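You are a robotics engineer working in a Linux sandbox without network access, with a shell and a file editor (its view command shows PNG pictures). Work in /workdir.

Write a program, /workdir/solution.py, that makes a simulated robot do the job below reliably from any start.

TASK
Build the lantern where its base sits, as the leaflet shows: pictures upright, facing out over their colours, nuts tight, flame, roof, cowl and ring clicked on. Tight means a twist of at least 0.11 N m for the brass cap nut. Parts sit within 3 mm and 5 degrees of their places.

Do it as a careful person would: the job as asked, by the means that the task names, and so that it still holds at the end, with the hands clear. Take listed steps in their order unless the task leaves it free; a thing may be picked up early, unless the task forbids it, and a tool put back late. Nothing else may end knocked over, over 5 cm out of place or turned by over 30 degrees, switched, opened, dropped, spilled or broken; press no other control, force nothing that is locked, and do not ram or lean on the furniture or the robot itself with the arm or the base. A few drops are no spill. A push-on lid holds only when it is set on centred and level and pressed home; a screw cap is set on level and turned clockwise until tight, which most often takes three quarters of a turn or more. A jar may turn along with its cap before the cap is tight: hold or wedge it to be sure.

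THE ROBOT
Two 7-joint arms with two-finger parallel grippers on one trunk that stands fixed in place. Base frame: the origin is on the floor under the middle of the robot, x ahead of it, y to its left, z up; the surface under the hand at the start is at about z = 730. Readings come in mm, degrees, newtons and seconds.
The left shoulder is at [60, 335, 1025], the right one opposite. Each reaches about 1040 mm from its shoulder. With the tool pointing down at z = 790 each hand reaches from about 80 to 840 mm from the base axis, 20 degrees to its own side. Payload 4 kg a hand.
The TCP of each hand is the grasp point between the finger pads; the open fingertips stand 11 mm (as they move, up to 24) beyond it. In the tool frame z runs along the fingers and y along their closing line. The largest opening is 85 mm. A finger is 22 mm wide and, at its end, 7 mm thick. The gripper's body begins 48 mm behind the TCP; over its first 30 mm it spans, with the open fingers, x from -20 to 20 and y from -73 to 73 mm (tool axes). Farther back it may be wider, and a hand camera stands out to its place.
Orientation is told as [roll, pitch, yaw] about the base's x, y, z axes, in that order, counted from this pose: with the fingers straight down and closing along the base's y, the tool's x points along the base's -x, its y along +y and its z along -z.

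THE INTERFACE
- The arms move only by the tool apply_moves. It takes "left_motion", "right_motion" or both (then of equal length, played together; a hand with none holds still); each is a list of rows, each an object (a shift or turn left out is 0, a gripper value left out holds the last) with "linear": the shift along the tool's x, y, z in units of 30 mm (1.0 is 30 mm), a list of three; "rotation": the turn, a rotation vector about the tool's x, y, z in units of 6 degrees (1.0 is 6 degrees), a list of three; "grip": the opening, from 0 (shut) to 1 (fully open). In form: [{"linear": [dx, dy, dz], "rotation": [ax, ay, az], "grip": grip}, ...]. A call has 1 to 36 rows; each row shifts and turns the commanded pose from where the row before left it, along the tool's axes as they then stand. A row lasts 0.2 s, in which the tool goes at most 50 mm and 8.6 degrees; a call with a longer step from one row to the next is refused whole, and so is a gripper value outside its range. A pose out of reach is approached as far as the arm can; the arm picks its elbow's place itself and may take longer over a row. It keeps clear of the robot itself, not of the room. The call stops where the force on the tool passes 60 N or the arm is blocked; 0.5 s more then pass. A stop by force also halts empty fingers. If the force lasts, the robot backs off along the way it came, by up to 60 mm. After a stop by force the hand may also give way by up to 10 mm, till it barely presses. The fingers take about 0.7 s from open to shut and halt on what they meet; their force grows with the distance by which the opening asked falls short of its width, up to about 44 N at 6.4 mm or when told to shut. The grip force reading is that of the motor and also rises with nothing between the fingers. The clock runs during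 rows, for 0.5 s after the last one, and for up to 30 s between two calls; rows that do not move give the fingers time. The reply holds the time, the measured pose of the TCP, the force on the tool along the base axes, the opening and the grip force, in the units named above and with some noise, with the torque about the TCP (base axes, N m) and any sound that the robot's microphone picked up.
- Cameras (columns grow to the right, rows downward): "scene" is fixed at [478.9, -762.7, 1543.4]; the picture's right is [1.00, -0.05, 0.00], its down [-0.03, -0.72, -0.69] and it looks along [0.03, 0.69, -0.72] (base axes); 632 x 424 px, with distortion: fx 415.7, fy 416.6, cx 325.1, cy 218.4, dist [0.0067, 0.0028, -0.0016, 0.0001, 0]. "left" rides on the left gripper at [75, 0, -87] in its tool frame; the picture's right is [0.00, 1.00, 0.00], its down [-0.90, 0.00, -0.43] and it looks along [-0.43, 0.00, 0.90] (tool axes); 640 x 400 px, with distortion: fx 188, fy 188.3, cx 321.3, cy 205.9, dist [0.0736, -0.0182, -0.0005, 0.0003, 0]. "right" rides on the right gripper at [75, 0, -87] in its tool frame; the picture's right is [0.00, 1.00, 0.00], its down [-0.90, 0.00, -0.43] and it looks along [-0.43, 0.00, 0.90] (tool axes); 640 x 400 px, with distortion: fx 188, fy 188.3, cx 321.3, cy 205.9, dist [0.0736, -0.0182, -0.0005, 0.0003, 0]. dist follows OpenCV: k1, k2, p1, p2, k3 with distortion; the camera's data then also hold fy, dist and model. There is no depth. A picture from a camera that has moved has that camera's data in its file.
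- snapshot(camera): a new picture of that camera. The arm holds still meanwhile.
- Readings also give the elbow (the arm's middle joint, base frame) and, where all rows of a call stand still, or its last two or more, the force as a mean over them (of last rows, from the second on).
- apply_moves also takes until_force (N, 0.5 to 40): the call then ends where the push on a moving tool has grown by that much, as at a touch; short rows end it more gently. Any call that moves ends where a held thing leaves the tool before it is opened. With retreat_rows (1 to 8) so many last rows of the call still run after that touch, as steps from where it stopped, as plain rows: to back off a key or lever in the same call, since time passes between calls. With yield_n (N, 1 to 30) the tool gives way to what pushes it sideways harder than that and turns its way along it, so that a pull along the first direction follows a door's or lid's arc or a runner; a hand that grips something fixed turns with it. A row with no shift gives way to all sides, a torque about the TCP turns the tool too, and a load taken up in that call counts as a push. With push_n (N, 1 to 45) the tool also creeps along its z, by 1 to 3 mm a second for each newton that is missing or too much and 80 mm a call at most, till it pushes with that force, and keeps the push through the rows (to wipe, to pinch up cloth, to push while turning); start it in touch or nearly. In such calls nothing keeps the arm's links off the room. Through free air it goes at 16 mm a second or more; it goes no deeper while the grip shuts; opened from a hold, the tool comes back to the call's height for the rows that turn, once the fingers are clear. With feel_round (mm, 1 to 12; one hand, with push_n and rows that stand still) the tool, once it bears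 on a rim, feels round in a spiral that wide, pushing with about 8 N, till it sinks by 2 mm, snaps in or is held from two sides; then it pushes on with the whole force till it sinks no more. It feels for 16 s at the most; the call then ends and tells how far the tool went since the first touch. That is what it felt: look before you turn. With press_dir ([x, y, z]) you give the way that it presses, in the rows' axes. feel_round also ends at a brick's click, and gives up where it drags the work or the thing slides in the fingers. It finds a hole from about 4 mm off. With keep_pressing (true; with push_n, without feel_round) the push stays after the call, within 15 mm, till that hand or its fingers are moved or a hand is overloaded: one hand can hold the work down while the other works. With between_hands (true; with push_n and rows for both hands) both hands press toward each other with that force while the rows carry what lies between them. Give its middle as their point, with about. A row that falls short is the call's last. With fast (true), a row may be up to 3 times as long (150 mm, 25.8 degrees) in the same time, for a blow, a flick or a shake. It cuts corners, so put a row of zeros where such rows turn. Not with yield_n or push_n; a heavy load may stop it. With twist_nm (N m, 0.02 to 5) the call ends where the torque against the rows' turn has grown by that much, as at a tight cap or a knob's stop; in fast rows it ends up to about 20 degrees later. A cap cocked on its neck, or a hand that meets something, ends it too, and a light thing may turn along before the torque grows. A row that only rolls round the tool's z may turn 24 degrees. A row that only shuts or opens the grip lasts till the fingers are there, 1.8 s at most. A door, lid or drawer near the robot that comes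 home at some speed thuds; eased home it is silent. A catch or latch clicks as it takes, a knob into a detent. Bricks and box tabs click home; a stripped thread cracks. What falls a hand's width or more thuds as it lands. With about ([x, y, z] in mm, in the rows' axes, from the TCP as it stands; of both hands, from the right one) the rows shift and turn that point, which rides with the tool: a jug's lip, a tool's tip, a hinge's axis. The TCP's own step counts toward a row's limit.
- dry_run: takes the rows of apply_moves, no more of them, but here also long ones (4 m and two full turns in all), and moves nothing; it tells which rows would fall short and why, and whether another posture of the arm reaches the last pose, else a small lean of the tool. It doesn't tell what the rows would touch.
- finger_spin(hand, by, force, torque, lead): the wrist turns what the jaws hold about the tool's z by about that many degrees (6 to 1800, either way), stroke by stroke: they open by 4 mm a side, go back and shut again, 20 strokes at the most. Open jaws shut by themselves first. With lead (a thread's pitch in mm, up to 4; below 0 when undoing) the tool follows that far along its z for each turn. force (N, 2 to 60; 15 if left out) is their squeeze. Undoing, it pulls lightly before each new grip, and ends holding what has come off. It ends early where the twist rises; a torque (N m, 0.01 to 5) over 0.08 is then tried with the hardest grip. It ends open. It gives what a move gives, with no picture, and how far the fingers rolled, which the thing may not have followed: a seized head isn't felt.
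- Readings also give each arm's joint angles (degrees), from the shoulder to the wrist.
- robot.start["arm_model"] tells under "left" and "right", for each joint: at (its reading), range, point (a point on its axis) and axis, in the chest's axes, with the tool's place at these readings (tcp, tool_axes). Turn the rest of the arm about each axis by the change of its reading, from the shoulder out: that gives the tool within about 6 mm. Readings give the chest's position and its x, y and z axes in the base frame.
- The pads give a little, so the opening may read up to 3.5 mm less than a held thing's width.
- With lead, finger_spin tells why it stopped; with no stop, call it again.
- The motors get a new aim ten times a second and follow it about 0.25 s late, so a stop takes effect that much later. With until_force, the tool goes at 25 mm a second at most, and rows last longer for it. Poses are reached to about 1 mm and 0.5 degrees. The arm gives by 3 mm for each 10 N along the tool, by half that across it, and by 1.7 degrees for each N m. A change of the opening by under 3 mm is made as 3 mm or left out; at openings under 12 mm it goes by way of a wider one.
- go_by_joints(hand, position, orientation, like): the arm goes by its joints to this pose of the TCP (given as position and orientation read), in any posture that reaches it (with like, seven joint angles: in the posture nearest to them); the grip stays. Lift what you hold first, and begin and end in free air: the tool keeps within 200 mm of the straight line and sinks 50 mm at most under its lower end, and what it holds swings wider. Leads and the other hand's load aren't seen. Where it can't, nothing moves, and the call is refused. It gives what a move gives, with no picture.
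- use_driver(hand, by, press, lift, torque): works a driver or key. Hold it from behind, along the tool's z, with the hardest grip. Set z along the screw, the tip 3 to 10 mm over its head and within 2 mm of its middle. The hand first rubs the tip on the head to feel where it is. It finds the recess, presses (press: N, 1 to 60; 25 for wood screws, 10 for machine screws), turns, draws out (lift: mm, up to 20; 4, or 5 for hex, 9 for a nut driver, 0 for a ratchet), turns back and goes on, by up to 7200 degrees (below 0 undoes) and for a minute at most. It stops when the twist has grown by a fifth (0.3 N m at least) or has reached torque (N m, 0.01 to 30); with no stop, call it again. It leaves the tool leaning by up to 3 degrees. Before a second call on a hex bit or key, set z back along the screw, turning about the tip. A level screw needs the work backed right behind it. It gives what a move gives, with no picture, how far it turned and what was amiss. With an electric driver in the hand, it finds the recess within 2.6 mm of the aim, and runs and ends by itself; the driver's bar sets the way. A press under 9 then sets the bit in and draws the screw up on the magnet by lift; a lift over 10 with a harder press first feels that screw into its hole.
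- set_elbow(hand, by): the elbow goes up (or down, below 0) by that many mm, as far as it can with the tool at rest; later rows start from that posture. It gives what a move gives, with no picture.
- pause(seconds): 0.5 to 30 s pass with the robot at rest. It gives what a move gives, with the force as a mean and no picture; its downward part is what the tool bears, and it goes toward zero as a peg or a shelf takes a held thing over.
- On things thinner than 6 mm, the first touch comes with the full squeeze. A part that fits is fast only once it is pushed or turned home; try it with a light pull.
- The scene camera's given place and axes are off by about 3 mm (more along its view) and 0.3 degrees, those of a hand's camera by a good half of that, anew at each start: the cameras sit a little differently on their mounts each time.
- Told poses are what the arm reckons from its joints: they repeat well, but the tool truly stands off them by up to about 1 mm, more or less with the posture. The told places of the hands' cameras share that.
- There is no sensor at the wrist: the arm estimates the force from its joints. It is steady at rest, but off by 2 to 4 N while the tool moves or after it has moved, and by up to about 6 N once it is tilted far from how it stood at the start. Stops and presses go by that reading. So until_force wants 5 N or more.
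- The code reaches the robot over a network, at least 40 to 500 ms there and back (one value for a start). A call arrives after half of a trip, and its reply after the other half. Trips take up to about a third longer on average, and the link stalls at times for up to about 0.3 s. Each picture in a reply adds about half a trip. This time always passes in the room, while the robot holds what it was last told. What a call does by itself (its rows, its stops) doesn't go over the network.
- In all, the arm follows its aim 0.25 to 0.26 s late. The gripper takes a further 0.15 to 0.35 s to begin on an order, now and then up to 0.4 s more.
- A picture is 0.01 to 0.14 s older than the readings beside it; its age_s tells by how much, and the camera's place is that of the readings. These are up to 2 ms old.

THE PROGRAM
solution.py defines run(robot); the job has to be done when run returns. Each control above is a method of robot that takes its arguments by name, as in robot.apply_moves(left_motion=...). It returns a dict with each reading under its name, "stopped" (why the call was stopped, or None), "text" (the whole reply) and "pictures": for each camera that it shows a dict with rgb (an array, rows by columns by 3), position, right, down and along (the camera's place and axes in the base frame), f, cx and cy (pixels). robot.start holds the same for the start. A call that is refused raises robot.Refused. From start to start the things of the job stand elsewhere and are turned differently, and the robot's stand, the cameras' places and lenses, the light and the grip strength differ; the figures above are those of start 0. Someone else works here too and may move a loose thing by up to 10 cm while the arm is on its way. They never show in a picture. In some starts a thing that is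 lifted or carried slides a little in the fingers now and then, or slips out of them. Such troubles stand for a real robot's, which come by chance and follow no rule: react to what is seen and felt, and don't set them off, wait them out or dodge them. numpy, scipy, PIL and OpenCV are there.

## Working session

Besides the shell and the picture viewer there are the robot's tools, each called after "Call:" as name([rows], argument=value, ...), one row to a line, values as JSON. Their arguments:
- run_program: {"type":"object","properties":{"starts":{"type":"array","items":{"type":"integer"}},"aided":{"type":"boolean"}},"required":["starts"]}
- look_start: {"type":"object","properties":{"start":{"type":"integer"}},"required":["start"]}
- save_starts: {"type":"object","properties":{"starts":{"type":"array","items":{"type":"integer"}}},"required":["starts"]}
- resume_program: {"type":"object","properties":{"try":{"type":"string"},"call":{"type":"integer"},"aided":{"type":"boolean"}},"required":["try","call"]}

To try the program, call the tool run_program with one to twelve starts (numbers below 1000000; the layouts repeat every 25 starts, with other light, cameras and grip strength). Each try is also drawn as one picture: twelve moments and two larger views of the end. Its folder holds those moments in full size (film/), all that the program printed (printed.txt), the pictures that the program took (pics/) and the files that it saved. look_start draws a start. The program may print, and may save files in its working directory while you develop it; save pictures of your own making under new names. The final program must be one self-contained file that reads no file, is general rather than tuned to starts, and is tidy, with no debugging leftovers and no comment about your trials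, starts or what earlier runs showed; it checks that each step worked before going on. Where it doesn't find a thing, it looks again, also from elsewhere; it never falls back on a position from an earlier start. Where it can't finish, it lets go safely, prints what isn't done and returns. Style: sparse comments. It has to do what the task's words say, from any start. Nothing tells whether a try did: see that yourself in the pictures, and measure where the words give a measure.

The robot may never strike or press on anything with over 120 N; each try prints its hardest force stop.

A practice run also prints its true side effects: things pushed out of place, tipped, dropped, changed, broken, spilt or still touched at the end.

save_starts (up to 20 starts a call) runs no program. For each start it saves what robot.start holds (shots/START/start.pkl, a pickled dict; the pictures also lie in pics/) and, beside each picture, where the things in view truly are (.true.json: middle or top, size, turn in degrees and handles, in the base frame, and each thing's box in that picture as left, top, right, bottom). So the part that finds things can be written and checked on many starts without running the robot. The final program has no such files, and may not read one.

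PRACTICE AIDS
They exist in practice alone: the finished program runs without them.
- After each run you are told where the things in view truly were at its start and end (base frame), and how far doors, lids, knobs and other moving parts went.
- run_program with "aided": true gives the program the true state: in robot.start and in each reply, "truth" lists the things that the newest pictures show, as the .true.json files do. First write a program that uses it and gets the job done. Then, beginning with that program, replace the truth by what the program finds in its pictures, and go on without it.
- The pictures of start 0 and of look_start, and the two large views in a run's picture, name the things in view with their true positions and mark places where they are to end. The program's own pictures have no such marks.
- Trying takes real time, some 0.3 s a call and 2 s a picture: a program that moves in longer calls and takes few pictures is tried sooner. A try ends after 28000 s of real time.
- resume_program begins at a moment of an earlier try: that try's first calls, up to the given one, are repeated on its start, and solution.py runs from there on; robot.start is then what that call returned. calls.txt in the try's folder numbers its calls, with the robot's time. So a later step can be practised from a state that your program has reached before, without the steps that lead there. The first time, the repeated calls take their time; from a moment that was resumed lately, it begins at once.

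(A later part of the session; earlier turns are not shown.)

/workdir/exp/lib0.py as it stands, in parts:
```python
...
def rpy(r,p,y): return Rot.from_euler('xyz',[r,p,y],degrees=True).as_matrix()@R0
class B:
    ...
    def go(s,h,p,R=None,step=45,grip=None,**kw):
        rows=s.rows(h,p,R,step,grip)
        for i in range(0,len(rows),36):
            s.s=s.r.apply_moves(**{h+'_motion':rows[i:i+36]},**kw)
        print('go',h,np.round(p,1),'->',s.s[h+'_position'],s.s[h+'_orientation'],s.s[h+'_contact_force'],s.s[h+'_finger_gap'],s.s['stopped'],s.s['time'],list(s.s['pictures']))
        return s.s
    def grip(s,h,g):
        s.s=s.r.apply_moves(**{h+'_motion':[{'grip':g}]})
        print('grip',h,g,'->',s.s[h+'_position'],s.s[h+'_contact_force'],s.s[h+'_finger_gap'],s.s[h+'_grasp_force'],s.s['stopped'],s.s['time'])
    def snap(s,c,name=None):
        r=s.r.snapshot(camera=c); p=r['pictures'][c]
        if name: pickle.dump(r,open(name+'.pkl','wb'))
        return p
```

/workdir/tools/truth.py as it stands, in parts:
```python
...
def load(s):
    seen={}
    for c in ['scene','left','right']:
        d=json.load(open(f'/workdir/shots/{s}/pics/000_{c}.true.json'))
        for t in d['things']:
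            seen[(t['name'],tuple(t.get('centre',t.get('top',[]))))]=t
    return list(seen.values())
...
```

Call:
run_program(starts=[0], aided=true)

```text
start 0: the program ran to its end; ended at 95 s after 63 calls; force stops 0; side effects: none; picture: runs/004_start0/film.png
truly, at the start (base frame, mm): candle cup middle [473.0, -390.0, 750.0], turned 27.0 degrees; candle body middle [605.0, -315.0, 759.0], turned 180.0 degrees; battery middle [612.0, -425.0, 743.0], turned 1.0 degrees; grooved post middle [760.0, 310.0, 802.0], turned -90.0 degrees; grooved post middle [760.0, 250.0, 802.0], turned -90.0 degrees; grooved post middle [760.0, 190.0, 802.0], turned -90.0 degrees; grooved post middle [760.0, 130.0, 802.0], turned -90.0 degrees; leaf panel middle [665.0, 280.0, 797.0], turned -90.0 degrees; sun panel middle [560.0, 165.0, 797.0], turned -90.0 degrees; wave panel middle [560.0, 280.0, 797.0], turned -90.0 degrees; flower panel middle [665.0, 165.0, 797.0], turned -90.0 degrees; top frame middle [715.0, -310.0, 755.0], turned -90.0 degrees; flame top middle [500.0, -310.0, 758.0], turned 18.0 degrees; brass cap nut middle [821.0, 60.0, 740.0], turned -74.0 degrees; brass cap nut middle [515.0, 256.0, 749.0], turned -169.0 degrees; brass cap nut middle [473.0, 157.0, 749.0], turned 22.0 degrees
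truly, at the end (base frame, mm): candle cup middle [473.0, -390.0, 750.0], turned 27.0 degrees; candle body middle [605.0, -315.0, 759.0], turned 180.0 degrees; battery middle [612.0, -425.0, 743.0], turned 1.0 degrees; grooved post middle [760.0, 310.0, 802.0], turned -90.0 degrees; grooved post middle [760.0, 250.0, 802.0], turned -90.0 degrees; grooved post middle [760.0, 190.0, 802.0], turned -90.0 degrees; grooved post middle [760.0, 130.0, 802.0], turned -90.0 degrees; leaf panel middle [665.0, 280.0, 797.0], turned -90.0 degrees; sun panel middle [560.0, 165.0, 797.0], turned -90.0 degrees; wave panel middle [560.0, 280.0, 797.0], turned -90.0 degrees; flower panel middle [665.0, 165.0, 797.0], turned -90.0 degrees; top frame middle [715.0, -310.0, 755.0], turned -90.0 degrees; flame top middle [500.0, -310.0, 758.0], turned 18.0 degrees; brass cap nut middle [821.0, 60.0, 740.0], turned -74.0 degrees; brass cap nut middle [515.0, 256.0, 749.0], turned -169.0 degrees; brass cap nut middle [473.0, 157.0, 749.0], turned 22.0 degrees
ight [ 768 -170  910] -> [742.1, -127.0, 908.0] [-0.2, -0.5, 0.0] [-0.9, 0.7, -0.5] 85.2 None 50.0 []
go right [ 768 -170  830] -> [768.0, -170.3, 828.8] [0.3, 0.0, 0.1] [-1.1, 0.3, -0.6] 85.2 None 51.7 []
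go right [ 768 -170  910] -> [766.1, -170.4, 849.5] [0.3, -0.2, 0.2] [-0.6, 0.0, -1.2] 85.2 None 53.4 []
go right [ 745 -310  910] -> [744.2, -309.8, 911.1] [0.3, -0.1, -0.2] [-1.2, 0.5, -0.4] 85.2 None 55.3 []
go right [ 745 -310  805] -> [744.6, -311.5, 804.3] [-0.2, 0.0, -0.2] [-2.0, 0.4, -1.3] 85.2 None 57.0 []
go right [ 745 -310  910] -> [746.1, -309.7, 909.5] [-0.2, 0.1, 0.3] [-1.3, 0.7, -0.3] 85.2 None 59.6 []
go right [ 635 -315  910] -> [635.3, -314.5, 910.6] [0.1, -0.1, -0.1] [0.3, 1.3, -1.0] 85.2 None 61.9 []
go right [ 635 -315  805] -> [634.4, -314.9, 804.6] [0.0, -0.1, -0.1] [-1.2, 0.6, -1.9] 85.2 None 63.5 []
go right [ 635 -315  910] -> [635.6, -315.1, 909.7] [0.1, -0.1, -0.1] [-1.8, 0.6, -1.7] 85.2 None 65.4 []
go right [ 642 -425  910] -> [641.7, -425.0, 910.5] [0.2, 0.4, 0.1] [-1.1, 1.3, -0.9] 85.2 None 66.8 []
go right [ 642 -425  805] -> [643.2, -425.0, 804.2] [-0.2, -0.2, 0.0] [-0.3, 0.5, -0.3] 85.2 None 68.3 []
go right [ 642 -425  910] -> [642.0, -425.5, 910.0] [-0.2, 0.0, 0.0] [-1.9, 0.6, 0.7] 85.2 None 70.9 []
go right [ 503 -390  910] -> [500.9, -389.8, 909.5] [-0.2, -0.1, 0.0] [-0.6, 1.2, -0.4] 85.2 None 72.6 []
go right [ 503 -390  805] -> [504.5, -389.7, 806.5] [0.0, 0.1, 0.0] [-0.7, 0.3, -0.3] 85.2 None 74.7 []
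go right [ 503 -390  910] -> [502.9, -390.1, 909.7] [0.0, 0.0, 0.0] [-0.5, 0.9, -1.3] 85.2 None 76.8 []
go right [ 530 -310  910] -> [529.6, -309.8, 910.1] [0.1, 0.2, 0.0] [-0.9, 0.6, -1.3] 85.2 None 78.8 []
go right [ 530 -310  805] -> [530.5, -310.0, 805.8] [0.0, -0.1, 0.0] [-0.6, 1.0, 0.1] 85.2 None 80.3 []
go right [ 530 -310  910] -> [529.6, -310.0, 908.6] [0.1, -0.1, 0.0] [-0.2, -0.3, -0.1] 85.2 None 82.9 []
go right [ 544 -180  910] -> [543.8, -180.7, 911.3] [0.1, -0.1, 0.0] [-1.0, 0.5, -0.4] 85.2 None 85.1 []
go right [ 544 -180  805] -> [544.1, -180.2, 804.8] [-0.1, 0.2, 0.0] [-1.2, -0.1, 0.4] 85.2 None 87.2 []
go right [ 544 -180  910] -> [543.4, -179.2, 909.9] [0.1, -0.2, 0.1] [-1.1, 0.9, -0.9] 85.2 None 89.3 []
go right [479  13 910] -> [479.6, 13.1, 909.5] [-0.2, -0.2, 0.0] [-0.8, -0.2, 0.3] 85.2 None 91.2 []
go right [479  13 805] -> [478.2, 12.6, 805.1] [0.0, 0.3, 0.1] [-0.8, 0.4, -0.9] 85.2 None 92.7 []
go right [479  13 910] -> [479.0, 12.5, 910.5] [0.2, 0.3, 0.0] [0.1, 0.4, -0.7] 85.2 None 94.6 []
```

```bash
cd /workdir; ls runs/004_start0 runs/004_start0/pics runs/004_start0/film| head -120; head -c 6500 runs/004_start0/printed.txt; head -5 runs/004_start0/calls.txt
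```

```text
runs/004_start0:
base1.pkl
base2.pkl
bat.pkl
body.pkl
calls.txt
cowl.pkl
cup.pkl
film
film.png
flame.pkl
frame.pkl
leafA-130.pkl
leafA-30.pkl
leafA170.pkl
leafA70.pkl
leafB-130.pkl
leafB-30.pkl
leafB170.pkl
leafB70.pkl
pics
printed.txt
ring.pkl
roof.pkl
solution.py

runs/004_start0/film:
00_0s.png
01_11s.png
02_17s.png
03_29s.png
04_35s.png
05_47s.png
06_53s.png
07_65s.png
08_71s.png
09_83s.png
10_89s.png
11_95s.png

runs/004_start0/pics:
000_left.json
000_left.png
000_right.json
000_right.png
000_scene.json
000_scene.png
004_right.json
004_right.png
008_right.json
008_right.png
010_right.json
010_right.png
015_right.json
015_right.png
018_right.json
018_right.png
023_right.json
023_right.png
025_right.json
025_right.png
030_right.json
030_right.png
032_right.json
032_right.png
036_right.json
036_right.png
039_right.json
039_right.png
042_right.json
042_right.png
047_right.json
047_right.png
052_right.json
052_right.png
057_right.json
057_right.png
062_right.json
062_right.png
067_right.json
067_right.png
072_right.json
072_right.png
077_right.json
077_right.png
/workdir/runs/004_start0 ['.link', 'solution.py', 'printed.txt', 'pics'] ['Refused', 'start']
[('candle cup', [473.0, -390.0, 750.0]), ('candle body', [605.0, -315.0, 759.0]), ('battery', [612.0, -425.0, 743.0]), ('grooved post', [760.0, 310.0, 802.0]), ('grooved post', [760.0, 250.0, 802.0]), ('grooved post', [760.0, 190.0, 802.0]), ('grooved post', [760.0, 130.0, 802.0]), ('leaf panel', [665.0, 280.0, 797.0]), ('sun panel', [560.0, 165.0, 797.0]), ('wave panel', [560.0, 280.0, 797.0]), ('flower panel', [665.0, 165.0, 797.0]), ('top frame', [715.0, -310.0, 755.0]), ('flame top', [500.0, -310.0, 758.0]), ('brass cap nut', [821.0, 60.0, 740.0]), ('brass cap nut', [515.0, 256.0, 749.0]), ('brass cap nut',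 [473.0, 157.0, 749.0])]
go left [ 520  400 1000] -> [519.6, 399.0, 999.8] [0.0, 0.0, -0.1] [-0.9, 0.3, 0.2] 85.2 None 2.7 []
time: 2.7
left_position: [519.6, 399.0, 999.8]
left_orientation: [0.0, 0.0, -0.1]
left_contact_force: [-0.9, 0.3, 0.2]
left_moment: [-0.21, -0.06, 0.04]
left_finger_gap: 85.2
left_grasp_force: 0.1
left_joint angles: [-32.5, 28.1, -37.4, 84.5, 17.4, 73.3, 173.4]
left_elbow: [221.1, 440.0, 1398.1]
right_position: [484.8, -244.3, 1009.6]
right_orientation: [0.0, 0.0, -0.1]
right_contact_force: [-0.6, 0.5, 0.7]
right_moment: [-0.1, -0.06, 0.07]
right_finger_gap: 85.2
right_grasp_force: 0.1
right_joint angles: [-29.6, 34.0, -67.7, 88.9, 31.8, 78.7, 138.9]
right_elbow: [256.1, -452.1, 1376.9]
left joints allow a turn about the tool's z of: [40.0, -360.0]
chest position: [-0.1, -0.1, 1024.7]
chest axes: [[1.0, 0.0, 0.0], [0.0, 1.0, 0.0], [0.0, 0.0, 1.0]]
go right [ 600 -160 1000] -> [600.6, -159.9, 1000.7] [0.1, 0.0, -0.1] [-0.7, 0.4, -1.8] 85.2 None 5.1 []
taken dict_keys(['stopped', 'text', 'taken', 'truth', 'pictures'])
go right [ 850 -130  980] -> [849.7, -129.3, 978.4] [-0.1, -60.0, 0.3] [-1.0, 0.5, 0.3] 85.2 None 9.1 []
go right [ 925 -130  960] -> [924.7, -129.6, 961.6] [0.0, -60.0, 0.2] [0.0, -0.3, -1.3] 85.2 None 11.1 []
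go right [ 900 -130  880] -> [900.0, -130.0, 879.4] [0.2, -30.0, -0.2] [-1.0, 0.4, 0.3] 85.2 None 13.7 []
go right [ 850 -130  980] -> [850.3, -129.7, 980.1] [-0.7, -60.0, 0.4] [0.4, 0.6, -0.7] 85.2 None 16.7 []
go right [850 -30 980] -> [849.6, -30.9, 980.4] [0.1, -60.1, -0.1] [-0.3, 0.6, -1.0] 85.2 None 18.2 []
go right [925 -30 960] -> [925.3, -28.1, 958.8] [0.3, -60.1, 0.0] [-1.4, 0.3, -0.6] 85.2 None 20.1 []
go right [900 -30 880] -> [904.6, -31.6, 898.6] [0.2, -36.8, -0.1] [-0.6, 0.1, -0.6] 85.2 None 23.3 []
go right [850 -30 980] -> [850.4, -29.7, 979.4] [-0.3, -59.7, 0.1] [0.5, -0.4, -1.2] 85.2 None 26.4 []
go right [850  70 980] -> [850.8, 69.8, 981.2] [0.6, -60.1, -0.5] [-0.4, 0.4, -0.1] 85.2 None 28.5 []
go right [925  70 960] -> [923.5, 69.6, 960.1] [-0.3, -59.7, 0.3] [0.3, -0.3, -0.6] 85.2 None 30.1 []
go right [900  70 880] -> [915.6, 68.9, 938.4] [0.0, -52.9, 0.4] [1.1, 0.1, -1.0] 85.2 None 32.6 []
go right [850  70 980] -> [850.0, 70.5, 980.5] [-0.3, -59.8, 0.2] [0.6, 0.4, -0.6] 85.2 None 35.4 []
go right [850 170 980] -> [850.4, 170.0, 979.2] [-0.1, -59.9, -0.2] [-0.5, 0.3, 0.1] 85.2 None 37.2 []
go right [925 170 960] -> [858.3, 169.3, 977.2] [0.0, -60.1, 0.3] [-0.6, 0.5, -1.9] 85.2 None 38.8 []
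go right [910 170 900] -> [858.3, 169.2, 976.5] [0.0, -60.1, 0.2] [-1.3, 0.8, -1.8] 85.2 None 40.4 []
go right [850 170 980] -> [850.3, 169.2, 979.9] [0.9, -59.7, -0.6] [1.0, 0.0, -1.0] 85.2 None 42.0 []
go right [700 -30 950] -> [710.6, -13.4, 951.2] [0.0, -5.5, 0.0] [-0.7, 1.3, 0.7] 85.2 None 44.6 []
go right [690 -30 900] -> [689.2, -29.2, 899.2] [0.3, 0.1, -0.1] [0.1, 1.3, -0.4] 85.2 None 47.2 []
go right [ 768 -170  910] -> [742.1, -127.0, 908.0] [-0.2, -0.5, 0.0] [-0.9, 0.7, -0.5] 85.2 None 50.0 []
go right [ 768 -170  830] -> [768.0, -170.3, 828.8] [0.3, 0.0, 0.1] [-1.1, 0.3, -0.6] 85.2 None 51.7 []
go right [ 768 -170  910] -> [766.1, -170.4, 849.5] [0.3, -0.2, 0.2] [-0.6, 0.0, -1.2] 85.2 None 53.4 []
go right [ 745 -310  910] -> [744.2, -309.8, 911.1] [0.3, -0.1, -0.2] [-1.2, 0.5, -0.4] 85.2 None 55.3 []
go right [ 745 -310  805] -> [744.6, -311.5, 804.3] [-0.2, 0.0, -0.2] [-2.0, 0.4, -1.3] 85.2 None 57.0 []
go right [ 745 -310  910] -> [746.1, -309.7, 909.5] [-0.2, 0.1, 0.3] [-1.3, 0.7, -0.3] 85.2 None 59.6 []
go right [ 635 -315  910] -> [635.3, -314.5, 910.6] [0.1, -0.1, -0.1] [0.3, 1.3, -1.0] 85.2 None 61.9 []
go right [ 635 -315  805] -> [634.4, -314.9, 804.6] [0.0, -0.1, -0.1] [-1.2, 0.6, -1.9] 85.2 None 63.5 []
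go right [ 635 -315  910] -> [635.6, -315.1, 909.7] [0.1, -0.1, -0.1] [-1.8, 0.6, -1.7] 85.2 None 65.4 []
go right [ 642 -425  910] -> [641.7, -425.0, 910.5] [0.2, 0.4, 0.1] [-1.1, 1.3, -0.9] 85.2 None 66.8 []
go right [ 642 -425  805] -> [643.2, -425.0, 804.2] [-0.2, -0.2, 0.0] [-0.3, 0.5, -0.3] 85.2 None 68.3 []
go right [ 642 -425  910] -> [642.0, -425.5, 910.0] [-0.2, 0.0, 0.0] [-1.9, 0.6, 0.7] 85.2 None 70.9 []
go right [ 503 -390  910] -> [500.9, -389.8, 909.5] [-0.2, -0.1, 0.0] [-0.6, 1.2, -0.4] 85.2 None 72.6 []
go right [ 503 -390  805] -> [504.5, -389.7, 806.5] [0.0, 0.1, 0.0] [-0.7, 0.3, -0.3] 85.2 None 74.7 []
go right [ 503 -390  910] -> [502.9, -390.1, 909.7] [0.0, 0.0, 0.0] [-0.5, 0.9, -1.3] 85.2 None 76.8 []
go right [ 530 -310  910] -> [529.6, -309.8, 910.1] [0.1, 0.2, 0.0] [-0.9, 0.6, -1.3] 85.2 None 78.8 []
go right [ 530 -310  805] -> [530.5, -310.0, 805.8] [0.0, -0.1, 0.0] [-0.6, 1.0, 0.1] 85.2 None 80.3 []
go right [ 530 -310  910] -> [529.6, -310.0, 908.6] [0.1, -0.1, 0.0] [-0.2, -0.3, -0.1] 85.2 None 82.9 []
go right [ 544 -180  910] -> [543.8, -180.7, 911.3] [0.1, -0.1, 0.0] [-1.0, 0.5, -0.4] 85.2 None 85.1 []
go right [ 544 -180  805] -> [544.1, -180.2, 804.8] [-0.1, 0.2, 0.0] [-1.2, -0.1, 0.4] 85.2 None 87.2 []
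go right [ 544 -180  910] -> [543.4, -179.2, 909.9] [0.1, -0.2, 0.1] [-1.1, 0.9, -0.9] 85.2 None 89.3 []
go right [479  13 910] -> [479.6, 13.1, 909.5] [-0.2, -0.2, 0.0] [-0.8, -0.2, 0.3] 85.2 None 91.2 []
go right [479  13 805] -> [478.2, 12.6, 805.1] [0.0, 0.3, 0.1] [-0.8, 0.4, -0.9] 85.2 None 92.7 []
go right [479  13 910] -> [479.0, 12.5, 910.5] [0.2, 0.3, 0.0] [0.1, 0.4, -0.7] 85.2 None 94.6 []
1 2.7 s apply_moves
2 5.1 s apply_moves
3 5.5 s snapshot
4 9.1 s apply_moves
5 11.1 s apply_moves
```

```bash
cd /workdir; python3 - <<'E'
import pickle,cv2,numpy as np
d='runs/004_start0/'
for n in ['leafA-130','leafA-30','leafA70','leafA170','leafB-130','leafB-30','leafB70']:
    im=pickle.load(open(d+n+'.pkl','rb'))['pictures']['right']['rgb'][::-1,::-1,::-1]
    cv2.imwrite(f'/tmp/{n}.png',cv2.resize(im,None,fx=2.5,fy=2.5,interpolation=cv2.INTER_CUBIC))
r=pickle.load(open(d+'ring.pkl','rb')); print(r['truth'])
r=pickle.load(open(d+'base2.pkl','rb')); print([t['name'] for t in r['truth']])
E
```

```text
[{'name': 'candle cup', 'centre': [473.0, -390.0, 750.0], 'size': [48.0, 48.0, 23.0], 'yaw': 27.0, 'tilt': 0, 'foot_top_z': [739.0, 762.0]}, {'name': 'candle body', 'centre': [605.0, -315.0, 759.0], 'size': [38.0, 38.0, 40.0], 'yaw': 180.0, 'tilt': 0, 'foot_top_z': [739.0, 779.0]}, {'name': 'battery', 'centre': [612.0, -425.0, 743.0], 'size': [26.0, 26.0, 50.0], 'yaw': 1.0, 'tilt': 90, 'foot_top_z': [728.0, 757.0]}, {'name': 'grooved post', 'centre': [760.0, 310.0, 802.0], 'size': [20.0, 20.0, 126.0], 'yaw': -90.0, 'tilt': 0, 'foot_top_z': [739.0, 865.0]}, {'name': 'grooved post', 'centre': [760.0, 250.0, 802.0], 'size': [20.0, 20.0, 126.0], 'yaw': -90.0, 'tilt': 0, 'foot_top_z': [739.0, 865.0]}, {'name': 'grooved post', 'centre': [760.0, 190.0, 802.0], 'size': [20.0, 20.0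, 126.0], 'yaw': -90.0, 'tilt': 0, 'foot_top_z': [739.0, 865.0]}, {'name': 'grooved post', 'centre': [760.0, 130.0, 802.0], 'size': [20.0, 20.0, 126.0], 'yaw': -90.0, 'tilt': 0, 'foot_top_z': [739.0, 865.0]}, {'name': 'leaf panel', 'centre': [665.0, 280.0, 797.0], 'size': [96.0, 3.0, 116.0], 'yaw': -90.0, 'tilt': 0, 'foot_top_z': [739.0, 855.0]}, {'name': 'sun panel', 'centre': [560.0, 165.0, 797.0], 'size': [96.0, 3.0, 116.0], 'yaw': -90.0, 'tilt': 0, 'foot_top_z': [739.0, 855.0]}, {'name': 'wave panel', 'centre': [560.0, 280.0, 797.0], 'size': [96.0, 3.0, 116.0], 'yaw': -90.0, 'tilt': 0, 'foot_top_z': [739.0, 855.0]}, {'name': 'flower panel', 'centre': [665.0, 165.0, 797.0], 'size': [96.0, 3.0, 116.0], 'yaw': -90.0, 'tilt': 0, 'foot_top_z': [739.0, 855.0]}, {'name': 'top frame', 'centre': [715.0, -310.0, 755.0], 'size': [136.0, 136.0, 8.0], 'yaw': -90.0, 'tilt': 0, 'foot_top_z': [751.0, 759.0]}, {'name': 'flame top', 'centre': [500.0, -310.0, 758.0], 'size': [38.0, 38.0, 47.0], 'yaw': 18.0, 'tilt': 90, 'foot_top_z': [739.0, 777.0]}, {'name': 'brass cap nut', 'centre': [821.0, 60.0, 740.0], 'size': [21.0, 21.0, 20.0], 'yaw': -74.0, 'tilt': 88, 'foot_top_z': [726.0, 755.0]}, {'name': 'brass cap nut', 'centre': [515.0, 256.0, 749.0], 'size': [21.0, 21.0, 20.0], 'yaw': -169.0, 'tilt': 0, 'foot_top_z': [739.0, 758.0]}, {'name': 'brass cap nut', 'centre': [473.0, 157.0, 749.0], 'size': [21.0, 21.0, 20.0], 'yaw': 22.0, 'tilt': 0, 'foot_top_z': [739.0, 758.0]}]
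['candle cup', 'candle body', 'battery', 'grooved post', 'grooved post', 'grooved post', 'grooved post', 'leaf panel', 'sun panel', 'wave panel', 'flower panel', 'top frame', 'flame top', 'brass cap nut', 'brass cap nut', 'brass cap nut']
```

View /tmp/leafA70.png

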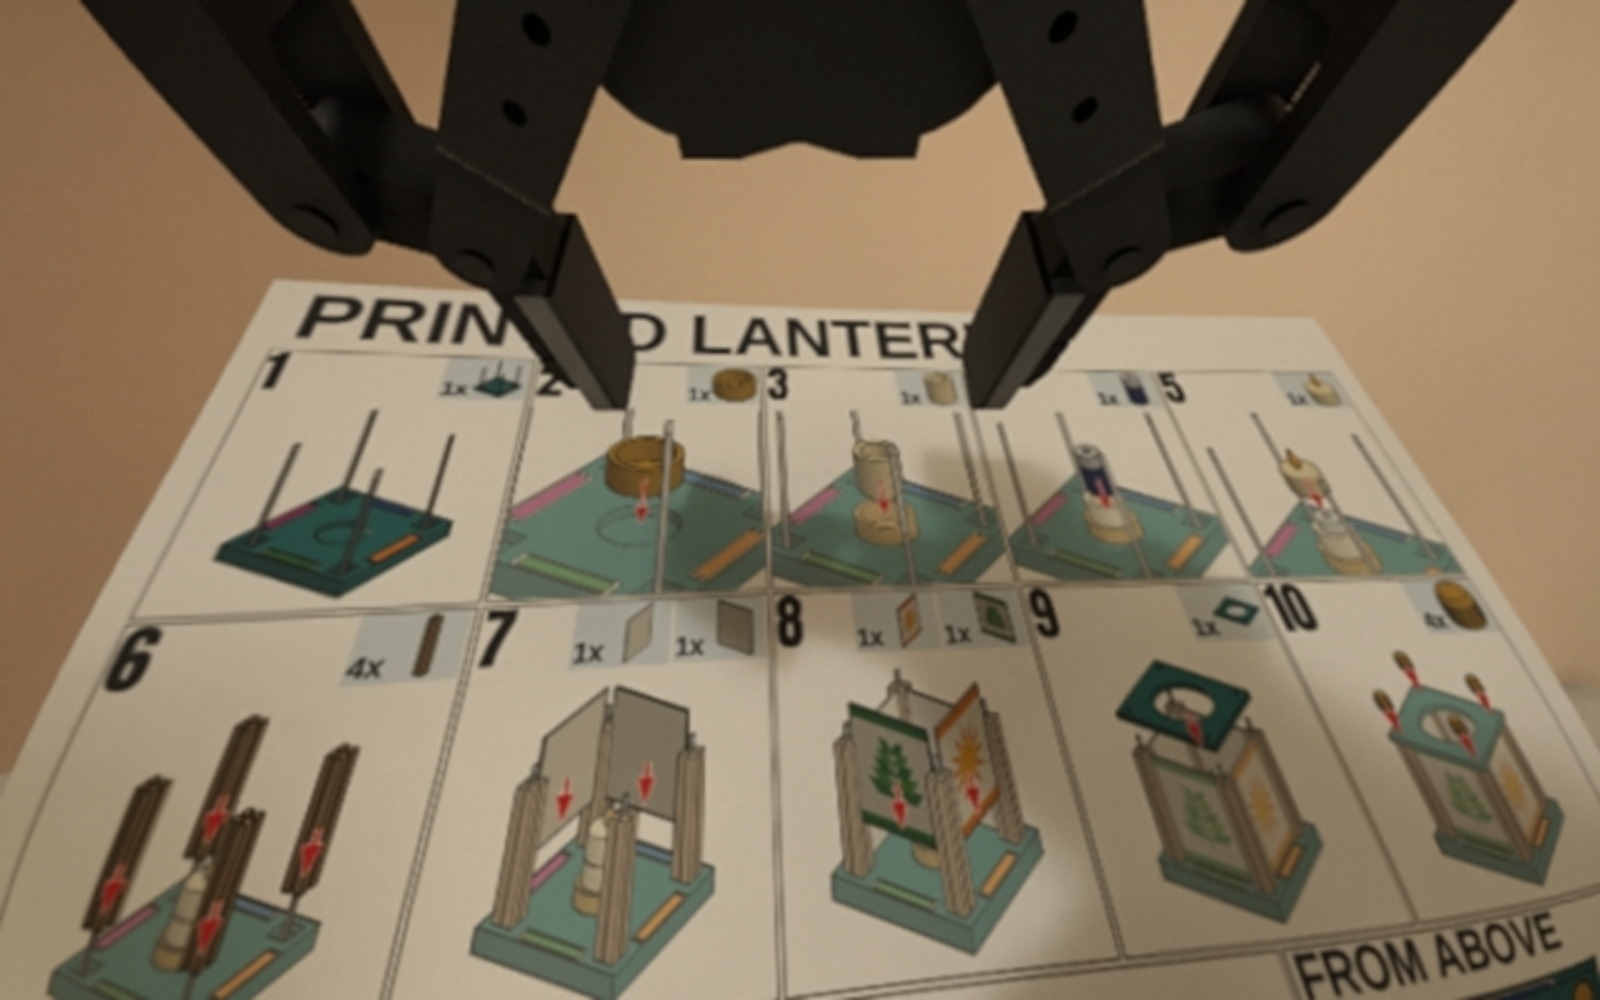

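View /tmp/leafB-30.png

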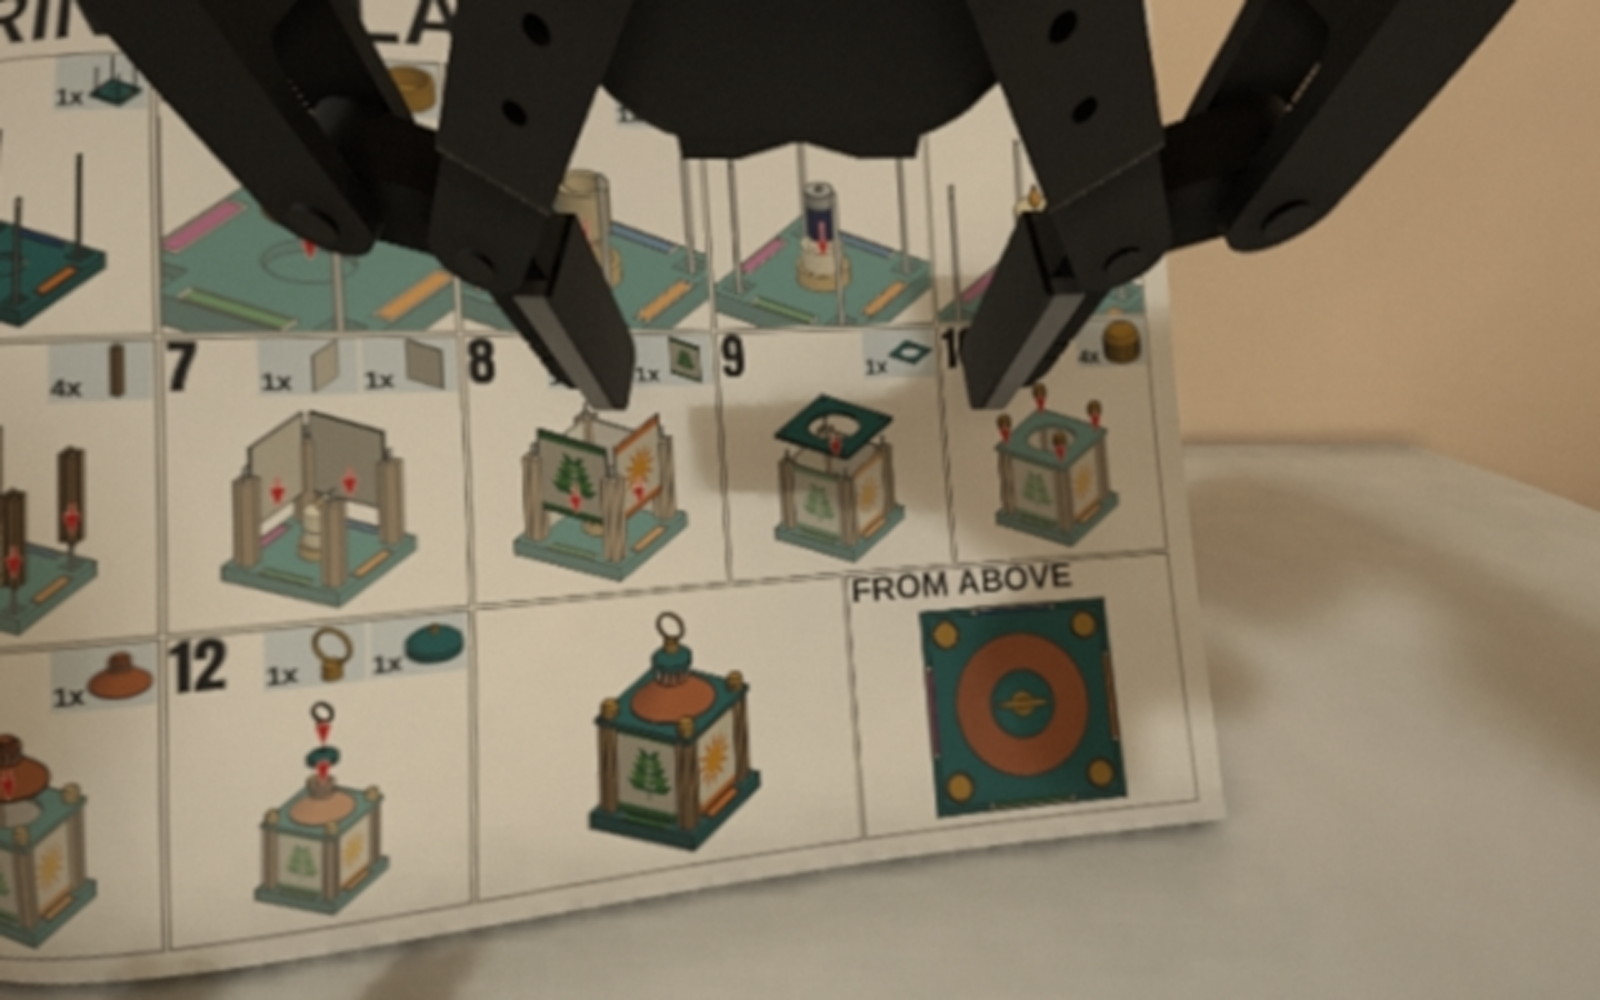

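```bash
cd /workdir; python3 - <<'E'
import pickle,cv2,numpy as np
d='runs/004_start0/'
L=[]
for n in ['roof','frame','body','bat','cup','flame','cowl','ring']:
    im=pickle.load(open(d+n+'.pkl','rb'))['pictures']['right']['rgb'][:,:,::-1]
    if n in('roof','frame'): c=im[50:270,210:430]
    else: c=im[115:225,265:375]
    L.append(cv2.resize(c[::-1,::-1],(400,400),interpolation=cv2.INTER_CUBIC))
cv2.imwrite('/tmp/m.png',np.vstack([np.hstack(L[:4]),np.hstack(L[4:])]))
im=pickle.load(open(d+'base2.pkl','rb'))['pictures']['right']['rgb'][60:300,170:470,::-1][::-1,::-1]
cv2.imwrite('/tmp/m2.png',cv2.resize(im,None,fx=4,fy=4,interpolation=cv2.INTER_CUBIC))
E
```

```text
(no output)
```

View /tmp/m.png

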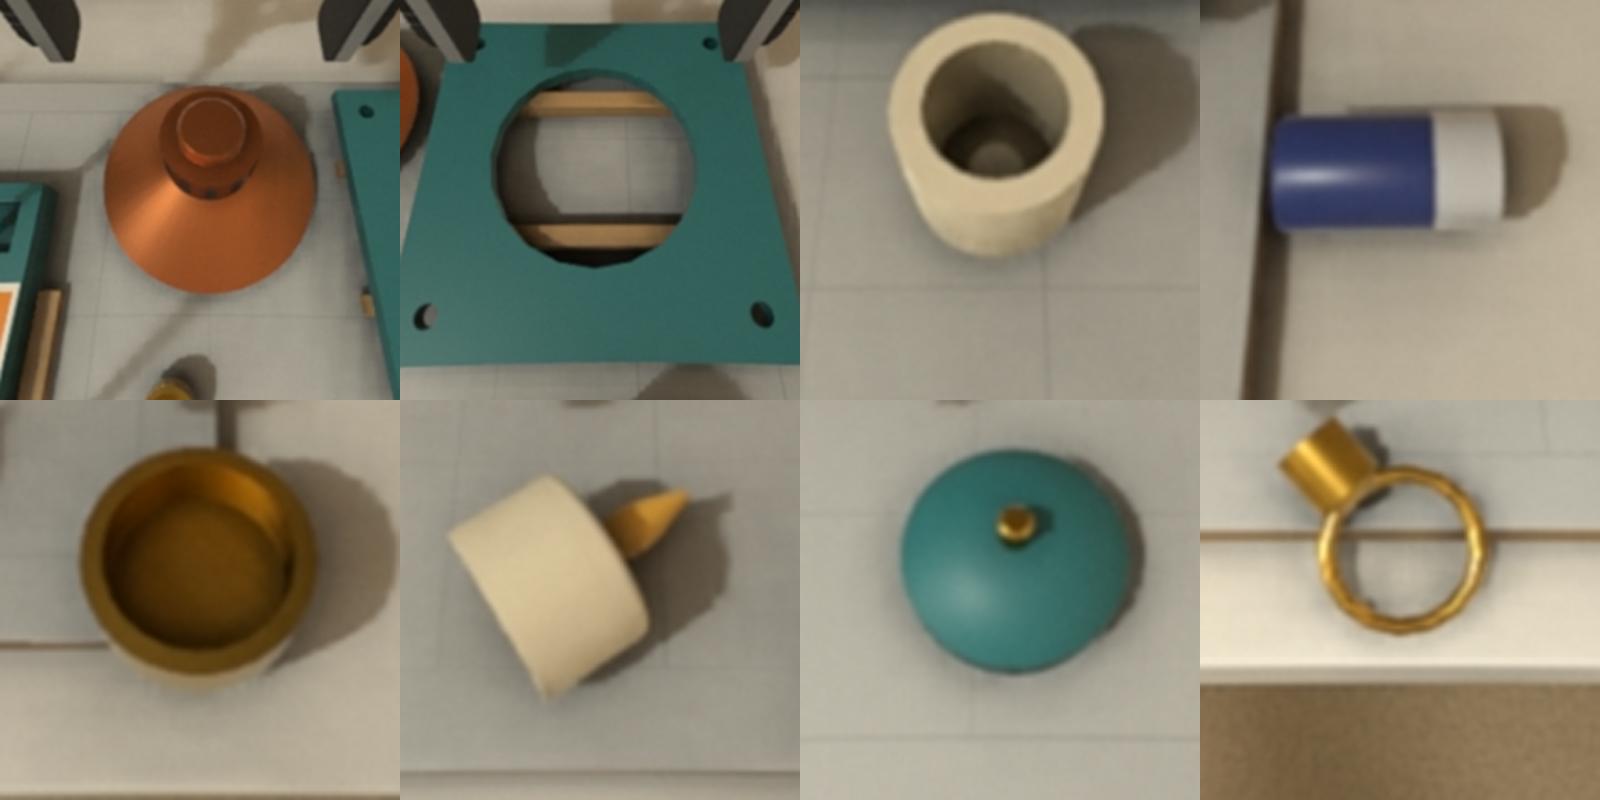

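View /tmp/m2.png

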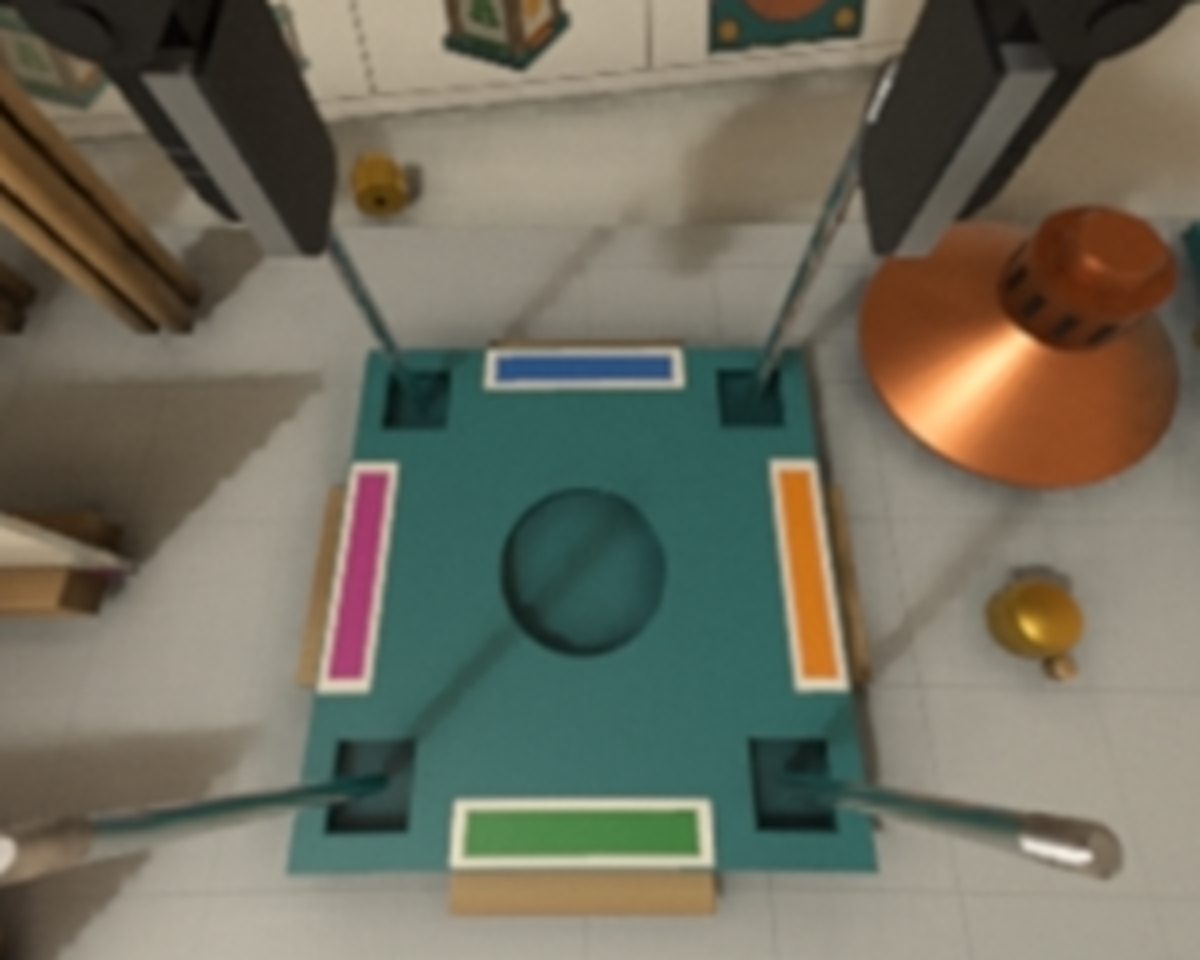

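```bash
cd /workdir; cat > exp/e2.py <<'E'
def run(robot):
    b=B(robot); h='left'
    t0=time.time()
    b.go('right',[480,-400,1000],rpy(0,0,0))
    b.go(h,[600,200,950],rpy(0,0,0))
    for i in range(3):
        b.s=robot.apply_moves(left_motion=[{}]); print('zero',b.s['left_position'],b.s['left_orientation'])
    for i in range(4): b.go(h,[600,200,950],rpy(0,0,0))
    for i in range(4):
        b.s=robot.apply_moves(left_motion=[{'linear':[0,0,10/30]}]); print('10',b.s['left_position'],b.s['left_orientation'])
    for i in range(3):
        b.s=robot.apply_moves(left_motion=[{'linear':[0,0,-2/30]}]*20); print('40 slow',b.s['left_position'],b.s['left_orientation'])
    for i in range(3):
        b.s=robot.apply_moves(left_motion=[{'linear':[0,0,40/30]}],until_force=8); print('40 until',b.s['left_position'],b.s['left_orientation'],b.s['time'])
        b.s=robot.pause(seconds=1); print('pause',b.s['left_position'],b.s['left_orientation'],b.s['time'])
    print('real',time.time()-t0)
    print(robot.dry_run(left_motion=[{'linear':[-10,0,0]}]))
    print(robot.dry_run(left_motion=[{'rotation':[0,0,30]}]))
    print(robot.dry_run(left_motion=[{'rotation':[0,0,-10]}]))
    t0=time.time()
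    b.go(h,[770,250,900],rpy(0,0,0)); b.snap(h,'post1')
    print('real',time.time()-t0)
    b.go(h,[700,310,930],rpy(0,0,0))
    b.go(h,[720,400,930],rpy(0,0,-30)); b.snap(h,'post2')
    b.go(h,[720,420,800],rpy(0,0,-30)); b.snap(h,'post3')
    b.go(h,[720,420,930],rpy(0,0,-30))
    b.go(h,[740,330,895],rpy(0,0,90)); b.snap(h,'post4')
    b.go(h,[720,250,895],rpy(0,0,170)); b.snap(h,'post5')
    b.go(h,[600,220,900],rpy(0,0,90)); b.snap(h,'panel1')
    b.go(h,[510,220,900],rpy(0,0,0))
    b.go(h,[510,220,810],rpy(0,-20,0)); b.snap(h,'panel2')
    b.go(h,[480,157,790],rpy(0,-20,0)); b.snap(h,'nut')
    b.go(h,[450,100,950],rpy(0,0,0))
    b.go('right',[450,-100,1000],rpy(0,-70,90)); b.snap('right','hand1')
    b.grip(h,0); b.snap('right','hand2'); b.snap(h,'shut')
    b.go(h,[450,100,950],rpy(0,0,90)); b.snap('right','hand3')
    b.grip(h,0.5); b.snap('right','hand4'); b.snap(h,'half')
    b.grip(h,1); b.snap('right','hand5'); b.snap(h,'open')
E
cat exp/lib0.py exp/e2.py > solution.py
```

```text
(no output)
```

Call:
run_program(starts=[0], aided=true)

```text
start 0: the program ran to its end; ended at 93 s after 58 calls; force stops 0; side effects: none; picture: runs/005_start0/film.png
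truly, at the start (base frame, mm): candle cup middle [473.0, -390.0, 750.0], turned 27.0 degrees; candle body middle [605.0, -315.0, 759.0], turned 180.0 degrees; battery middle [612.0, -425.0, 743.0], turned 1.0 degrees; grooved post middle [760.0, 310.0, 802.0], turned -90.0 degrees; grooved post middle [760.0, 250.0, 802.0], turned -90.0 degrees; grooved post middle [760.0, 190.0, 802.0], turned -90.0 degrees; grooved post middle [760.0, 130.0, 802.0], turned -90.0 degrees; leaf panel middle [665.0, 280.0, 797.0], turned -90.0 degrees; sun panel middle [560.0, 165.0, 797.0], turned -90.0 degrees; wave panel middle [560.0, 280.0, 797.0], turned -90.0 degrees; flower panel middle [665.0, 165.0, 797.0], turned -90.0 degrees; top frame middle [715.0, -310.0, 755.0], turned -90.0 degrees; flame top middle [500.0, -310.0, 758.0], turned 18.0 degrees; brass cap nut middle [821.0, 60.0, 740.0], turned -74.0 degrees; brass cap nut middle [515.0, 256.0, 749.0], turned -169.0 degrees; brass cap nut middle [473.0, 157.0, 749.0], turned 22.0 degrees
truly, at the end (base frame, mm): candle cup middle [473.0, -390.0, 750.0], turned 27.0 degrees; candle body middle [605.0, -315.0, 759.0], turned 180.0 degrees; battery middle [612.0, -425.0, 743.0], turned 1.0 degrees; grooved post middle [760.0, 310.0, 802.0], turned -90.0 degrees; grooved post middle [760.0, 250.0, 802.0], turned -90.0 degrees; grooved post middle [760.0, 190.0, 802.0], turned -90.0 degrees; grooved post middle [760.0, 130.0, 802.0], turned -90.0 degrees; leaf panel middle [665.0, 280.0, 797.0], turned -90.0 degrees; sun panel middle [560.0, 165.0, 797.0], turned -90.0 degrees; wave panel middle [560.0, 280.0, 797.0], turned -90.0 degrees; flower panel middle [665.0, 165.0, 797.0], turned -90.0 degrees; top frame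 middle [715.0, -310.0, 755.0], turned -90.0 degrees; flame top middle [500.0, -310.0, 758.0], turned 18.0 degrees; brass cap nut middle [821.0, 60.0, 740.0], turned -74.0 degrees; brass cap nut middle [515.0, 256.0, 749.0], turned -169.0 degrees; brass cap nut middle [473.0, 157.0, 749.0], turned 22.0 degrees
: [665.0, 165.0, 797.0], 'size': [96.0, 3.0, 116.0], 'yaw': -90.0, 'tilt': 0, 'foot_top_z': [739.0, 855.0]}, {'name': 'top frame', 'centre': [715.0, -310.0, 755.0], 'size': [136.0, 136.0, 8.0], 'yaw': -90.0, 'tilt': 0, 'foot_top_z': [751.0, 759.0]}, {'name': 'flame top', 'centre': [500.0, -310.0, 758.0], 'size': [38.0, 38.0, 47.0], 'yaw': 18.0, 'tilt': 90, 'foot_top_z': [739.0, 777.0]}, {'name': 'brass cap nut', 'centre': [821.0, 60.0, 740.0], 'size': [21.0, 21.0, 20.0], 'yaw': -74.0, 'tilt': 88, 'foot_top_z': [726.0, 755.0]}, {'name': 'brass cap nut', 'centre': [515.0, 256.0, 749.0], 'size': [21.0, 21.0, 20.0], 'yaw': -169.0, 'tilt': 0, 'foot_top_z': [739.0, 758.0]}, {'name': 'brass cap nut', 'centre': [473.0, 157.0, 749.0], 'size': [21.0, 21.0, 20.0], 'yaw': 22.0, 'tilt': 0, 'foot_top_z': [739.0, 758.0]}], 'pictures': {}}
go left [770 250 900] -> [768.3, 250.4, 899.1] [-0.1, -0.4, 0.3] [-0.4, 0.6, -0.5] 85.2 None 47.7 []
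real 2.9132144451141357
go left [700 310 930] -> [701.5, 309.8, 931.1] [0.0, 0.2, -0.2] [0.2, 0.6, -1.8] 85.2 None 49.7 []
go left [720 400 930] -> [712.4, 360.7, 929.6] [0.3, 0.3, -17.0] [-0.2, 0.4, -0.7] 85.2 None 52.3 []
go left [720 420 800] -> [712.8, 368.3, 914.6] [-0.2, 0.1, -18.0] [-0.3, 1.3, -0.1] 85.2 None 54.2 []
go left [720 420 930] -> [712.1, 370.0, 914.7] [-0.2, 0.1, -18.1] [0.0, -0.7, -0.4] 85.2 None 55.7 []
go left [740 330 895] -> [740.2, 330.2, 895.0] [0.1, -0.1, 90.3] [-1.5, 1.0, -1.0] 85.2 None 59.4 []
go left [720 250 895] -> [719.0, 249.6, 895.1] [0.0, 0.2, 169.8] [0.5, 0.9, 0.3] 85.2 None 62.7 []
go left [600 220 900] -> [599.8, 221.4, 900.3] [-0.2, -0.3, 89.6] [0.2, 0.6, -0.6] 85.2 None 66.2 []
go left [510 220 900] -> [510.0, 219.2, 900.4] [-0.3, 0.2, 0.2] [0.9, 0.9, -0.1] 85.2 None 69.9 []
go left [510 220 810] -> [510.0, 220.0, 809.7] [0.1, -20.2, -0.3] [-0.1, 1.5, 0.1] 85.2 None 71.3 []
go left [480 157 790] -> [480.2, 156.1, 789.8] [0.1, -20.1, 0.1] [0.3, 0.8, -0.8] 85.2 None 73.1 []
go left [450 100 950] -> [451.3, 101.1, 951.6] [-0.3, 0.2, -0.1] [-0.2, 0.8, -1.1] 85.2 None 75.3 []
go right [ 450 -100 1000] -> [451.1, -130.8, 1000.6] [11.8, -63.5, 70.9] [-1.2, 0.2, -2.9] 85.2 None 79.6 []
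grip left 0 -> [451.2, 100.8, 950.8] [-0.2, 0.1, -1.2] 0.0 25.0 None 82.4
go left [450 100 950] -> [450.5, 100.6, 949.4] [-0.3, -0.1, 90.2] [0.8, 0.3, -0.5] 0.0 None 86.6 []
grip left 0.5 -> [450.2, 100.2, 949.7] [-0.2, 0.6, -1.0] 42.4 0.0 None 88.7
grip left 1 -> [450.2, 100.2, 949.7] [-0.2, 0.6, -0.9] 85.2 0.1 None 91.4
```

```bash
cd /workdir; head -28 runs/005_start0/printed.txt | sed "s/'truth'.*//" | cut -c1-900; python3 - <<'E'
import pickle,cv2,numpy as np
d='runs/005_start0/'
def im(n):
    r=pickle.load(open(d+n+'.pkl','rb'))['pictures']; return list(r.values())[0]['rgb'][::-1,::-1,::-1]
L=[im(n) for n in ['post1','post4','post5','panel1','panel2','nut']]
cv2.imwrite('/tmp/m.png',np.vstack([np.hstack(L[i:i+2]) for i in (0,2,4)]))
L=[im(n) for n in ['hand1','hand2','hand3','hand5','shut','half']]
cv2.imwrite('/tmp/m2.png',np.vstack([np.hstack(L[i:i+2]) for i in (0,2,4)]))
E
```

```text
go right [ 480 -400 1000] -> [480.0, -399.8, 999.6] [0.3, 0.0, 0.0] [-0.5, 0.8, -1.0] 85.2 None 1.5 []
go left [600 200 950] -> [599.3, 199.2, 950.4] [0.0, 0.0, -0.1] [-1.9, 0.0, -0.5] 85.2 None 3.7 []
zero [599.4, 200.4, 950.5] [0.0, 0.0, 0.0]
zero [599.4, 200.3, 950.6] [0.0, 0.0, -0.1]
zero [599.4, 200.3, 950.6] [0.0, 0.0, -0.1]
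go left [600 200 950] -> [600.3, 200.2, 949.5] [0.0, 0.0, -0.1] [-1.2, 0.3, -0.1] 85.2 None 8.5 []
go left [600 200 950] -> [600.0, 199.2, 949.4] [0.0, 0.0, 0.4] [-0.5, 0.1, -0.3] 85.2 None 9.5 []
go left [600 200 950] -> [600.3, 200.4, 950.7] [0.0, 0.0, 0.0] [0.6, 0.8, -1.8] 85.2 None 10.6 []
go left [600 200 950] -> [599.5, 200.5, 949.7] [0.0, 0.0, -0.1] [0.8, 0.5, -0.5] 85.2 None 11.6 []
10 [600.1, 199.9, 939.9] [0.0, 0.0, -0.1]
10 [599.8, 200.0, 929.2] [0.0, 0.0, -0.1]
10 [599.5, 199.9, 919.8] [0.0, 0.0, -0.1]
10 [599.2, 200.3, 909.8] [0.0, 0.0, -0.1]
40 slow [599.4, 200.1, 950.0] [0.0, 0.0, -0.1]
40 slow [599.8, 200.3, 989.8] [0.0, -0.1, -0.1]
40 slow [599.5, 199.9, 1029.3] [0.0, 0.0, -0.1]
40 until [599.6, 200.5, 989.3] [0.0, 0.0, 0.0] 32.8
pause [599.5, 200.2, 989.6] [0.0, 0.0, -0.1] 34.7
40 until [599.2, 200.0, 949.8] [0.0, 0.0, -0.1] 37.1
pause [599.2, 200.0, 949.8] [0.0, 0.0, -0.1] 39.0
40 until [599.7, 200.3, 910.0] [0.0, 0.0, -0.1] 41.4
pause [599.8, 200.3, 910.2] [0.0, 0.0, -0.1] 43.2
real 26.075794219970703
{'stopped': None, 'text': 'left hand would fall short: row 1 (row 1: joint 4 at its end (1 is at the shoulder); short by 141.0 mm and 0.0 degrees; no clear posture reaches the last pose from here)', 'left hand would fall short': 'row 1 (row 1: joint 4 at its end (1 is at the shoulder); short by 141.0 mm and 0.0 degrees; no clear posture reaches the last pose from here)', 
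{'stopped': None, 'text': 'left hand would fall short: row 1 (row 1: joint 6, 7 at its end (1 is at the shoulder); short by 1.0 mm and 124.0 degrees; another posture of the arm reaches the last pose)', 'left hand would fall short': 'row 1 (row 1: joint 6, 7 at its end (1 is at the shoulder); short by 1.0 mm and 124.0 degrees; another posture of the arm reaches the last pose)', 
{'stopped': None, 'text': 'every row is in reach', 'every row is in reach': '', 
go left [770 250 900] -> [768.3, 250.4, 899.1] [-0.1, -0.4, 0.3] [-0.4, 0.6, -0.5] 85.2 None 47.7 []
real 2.9132144451141357
```

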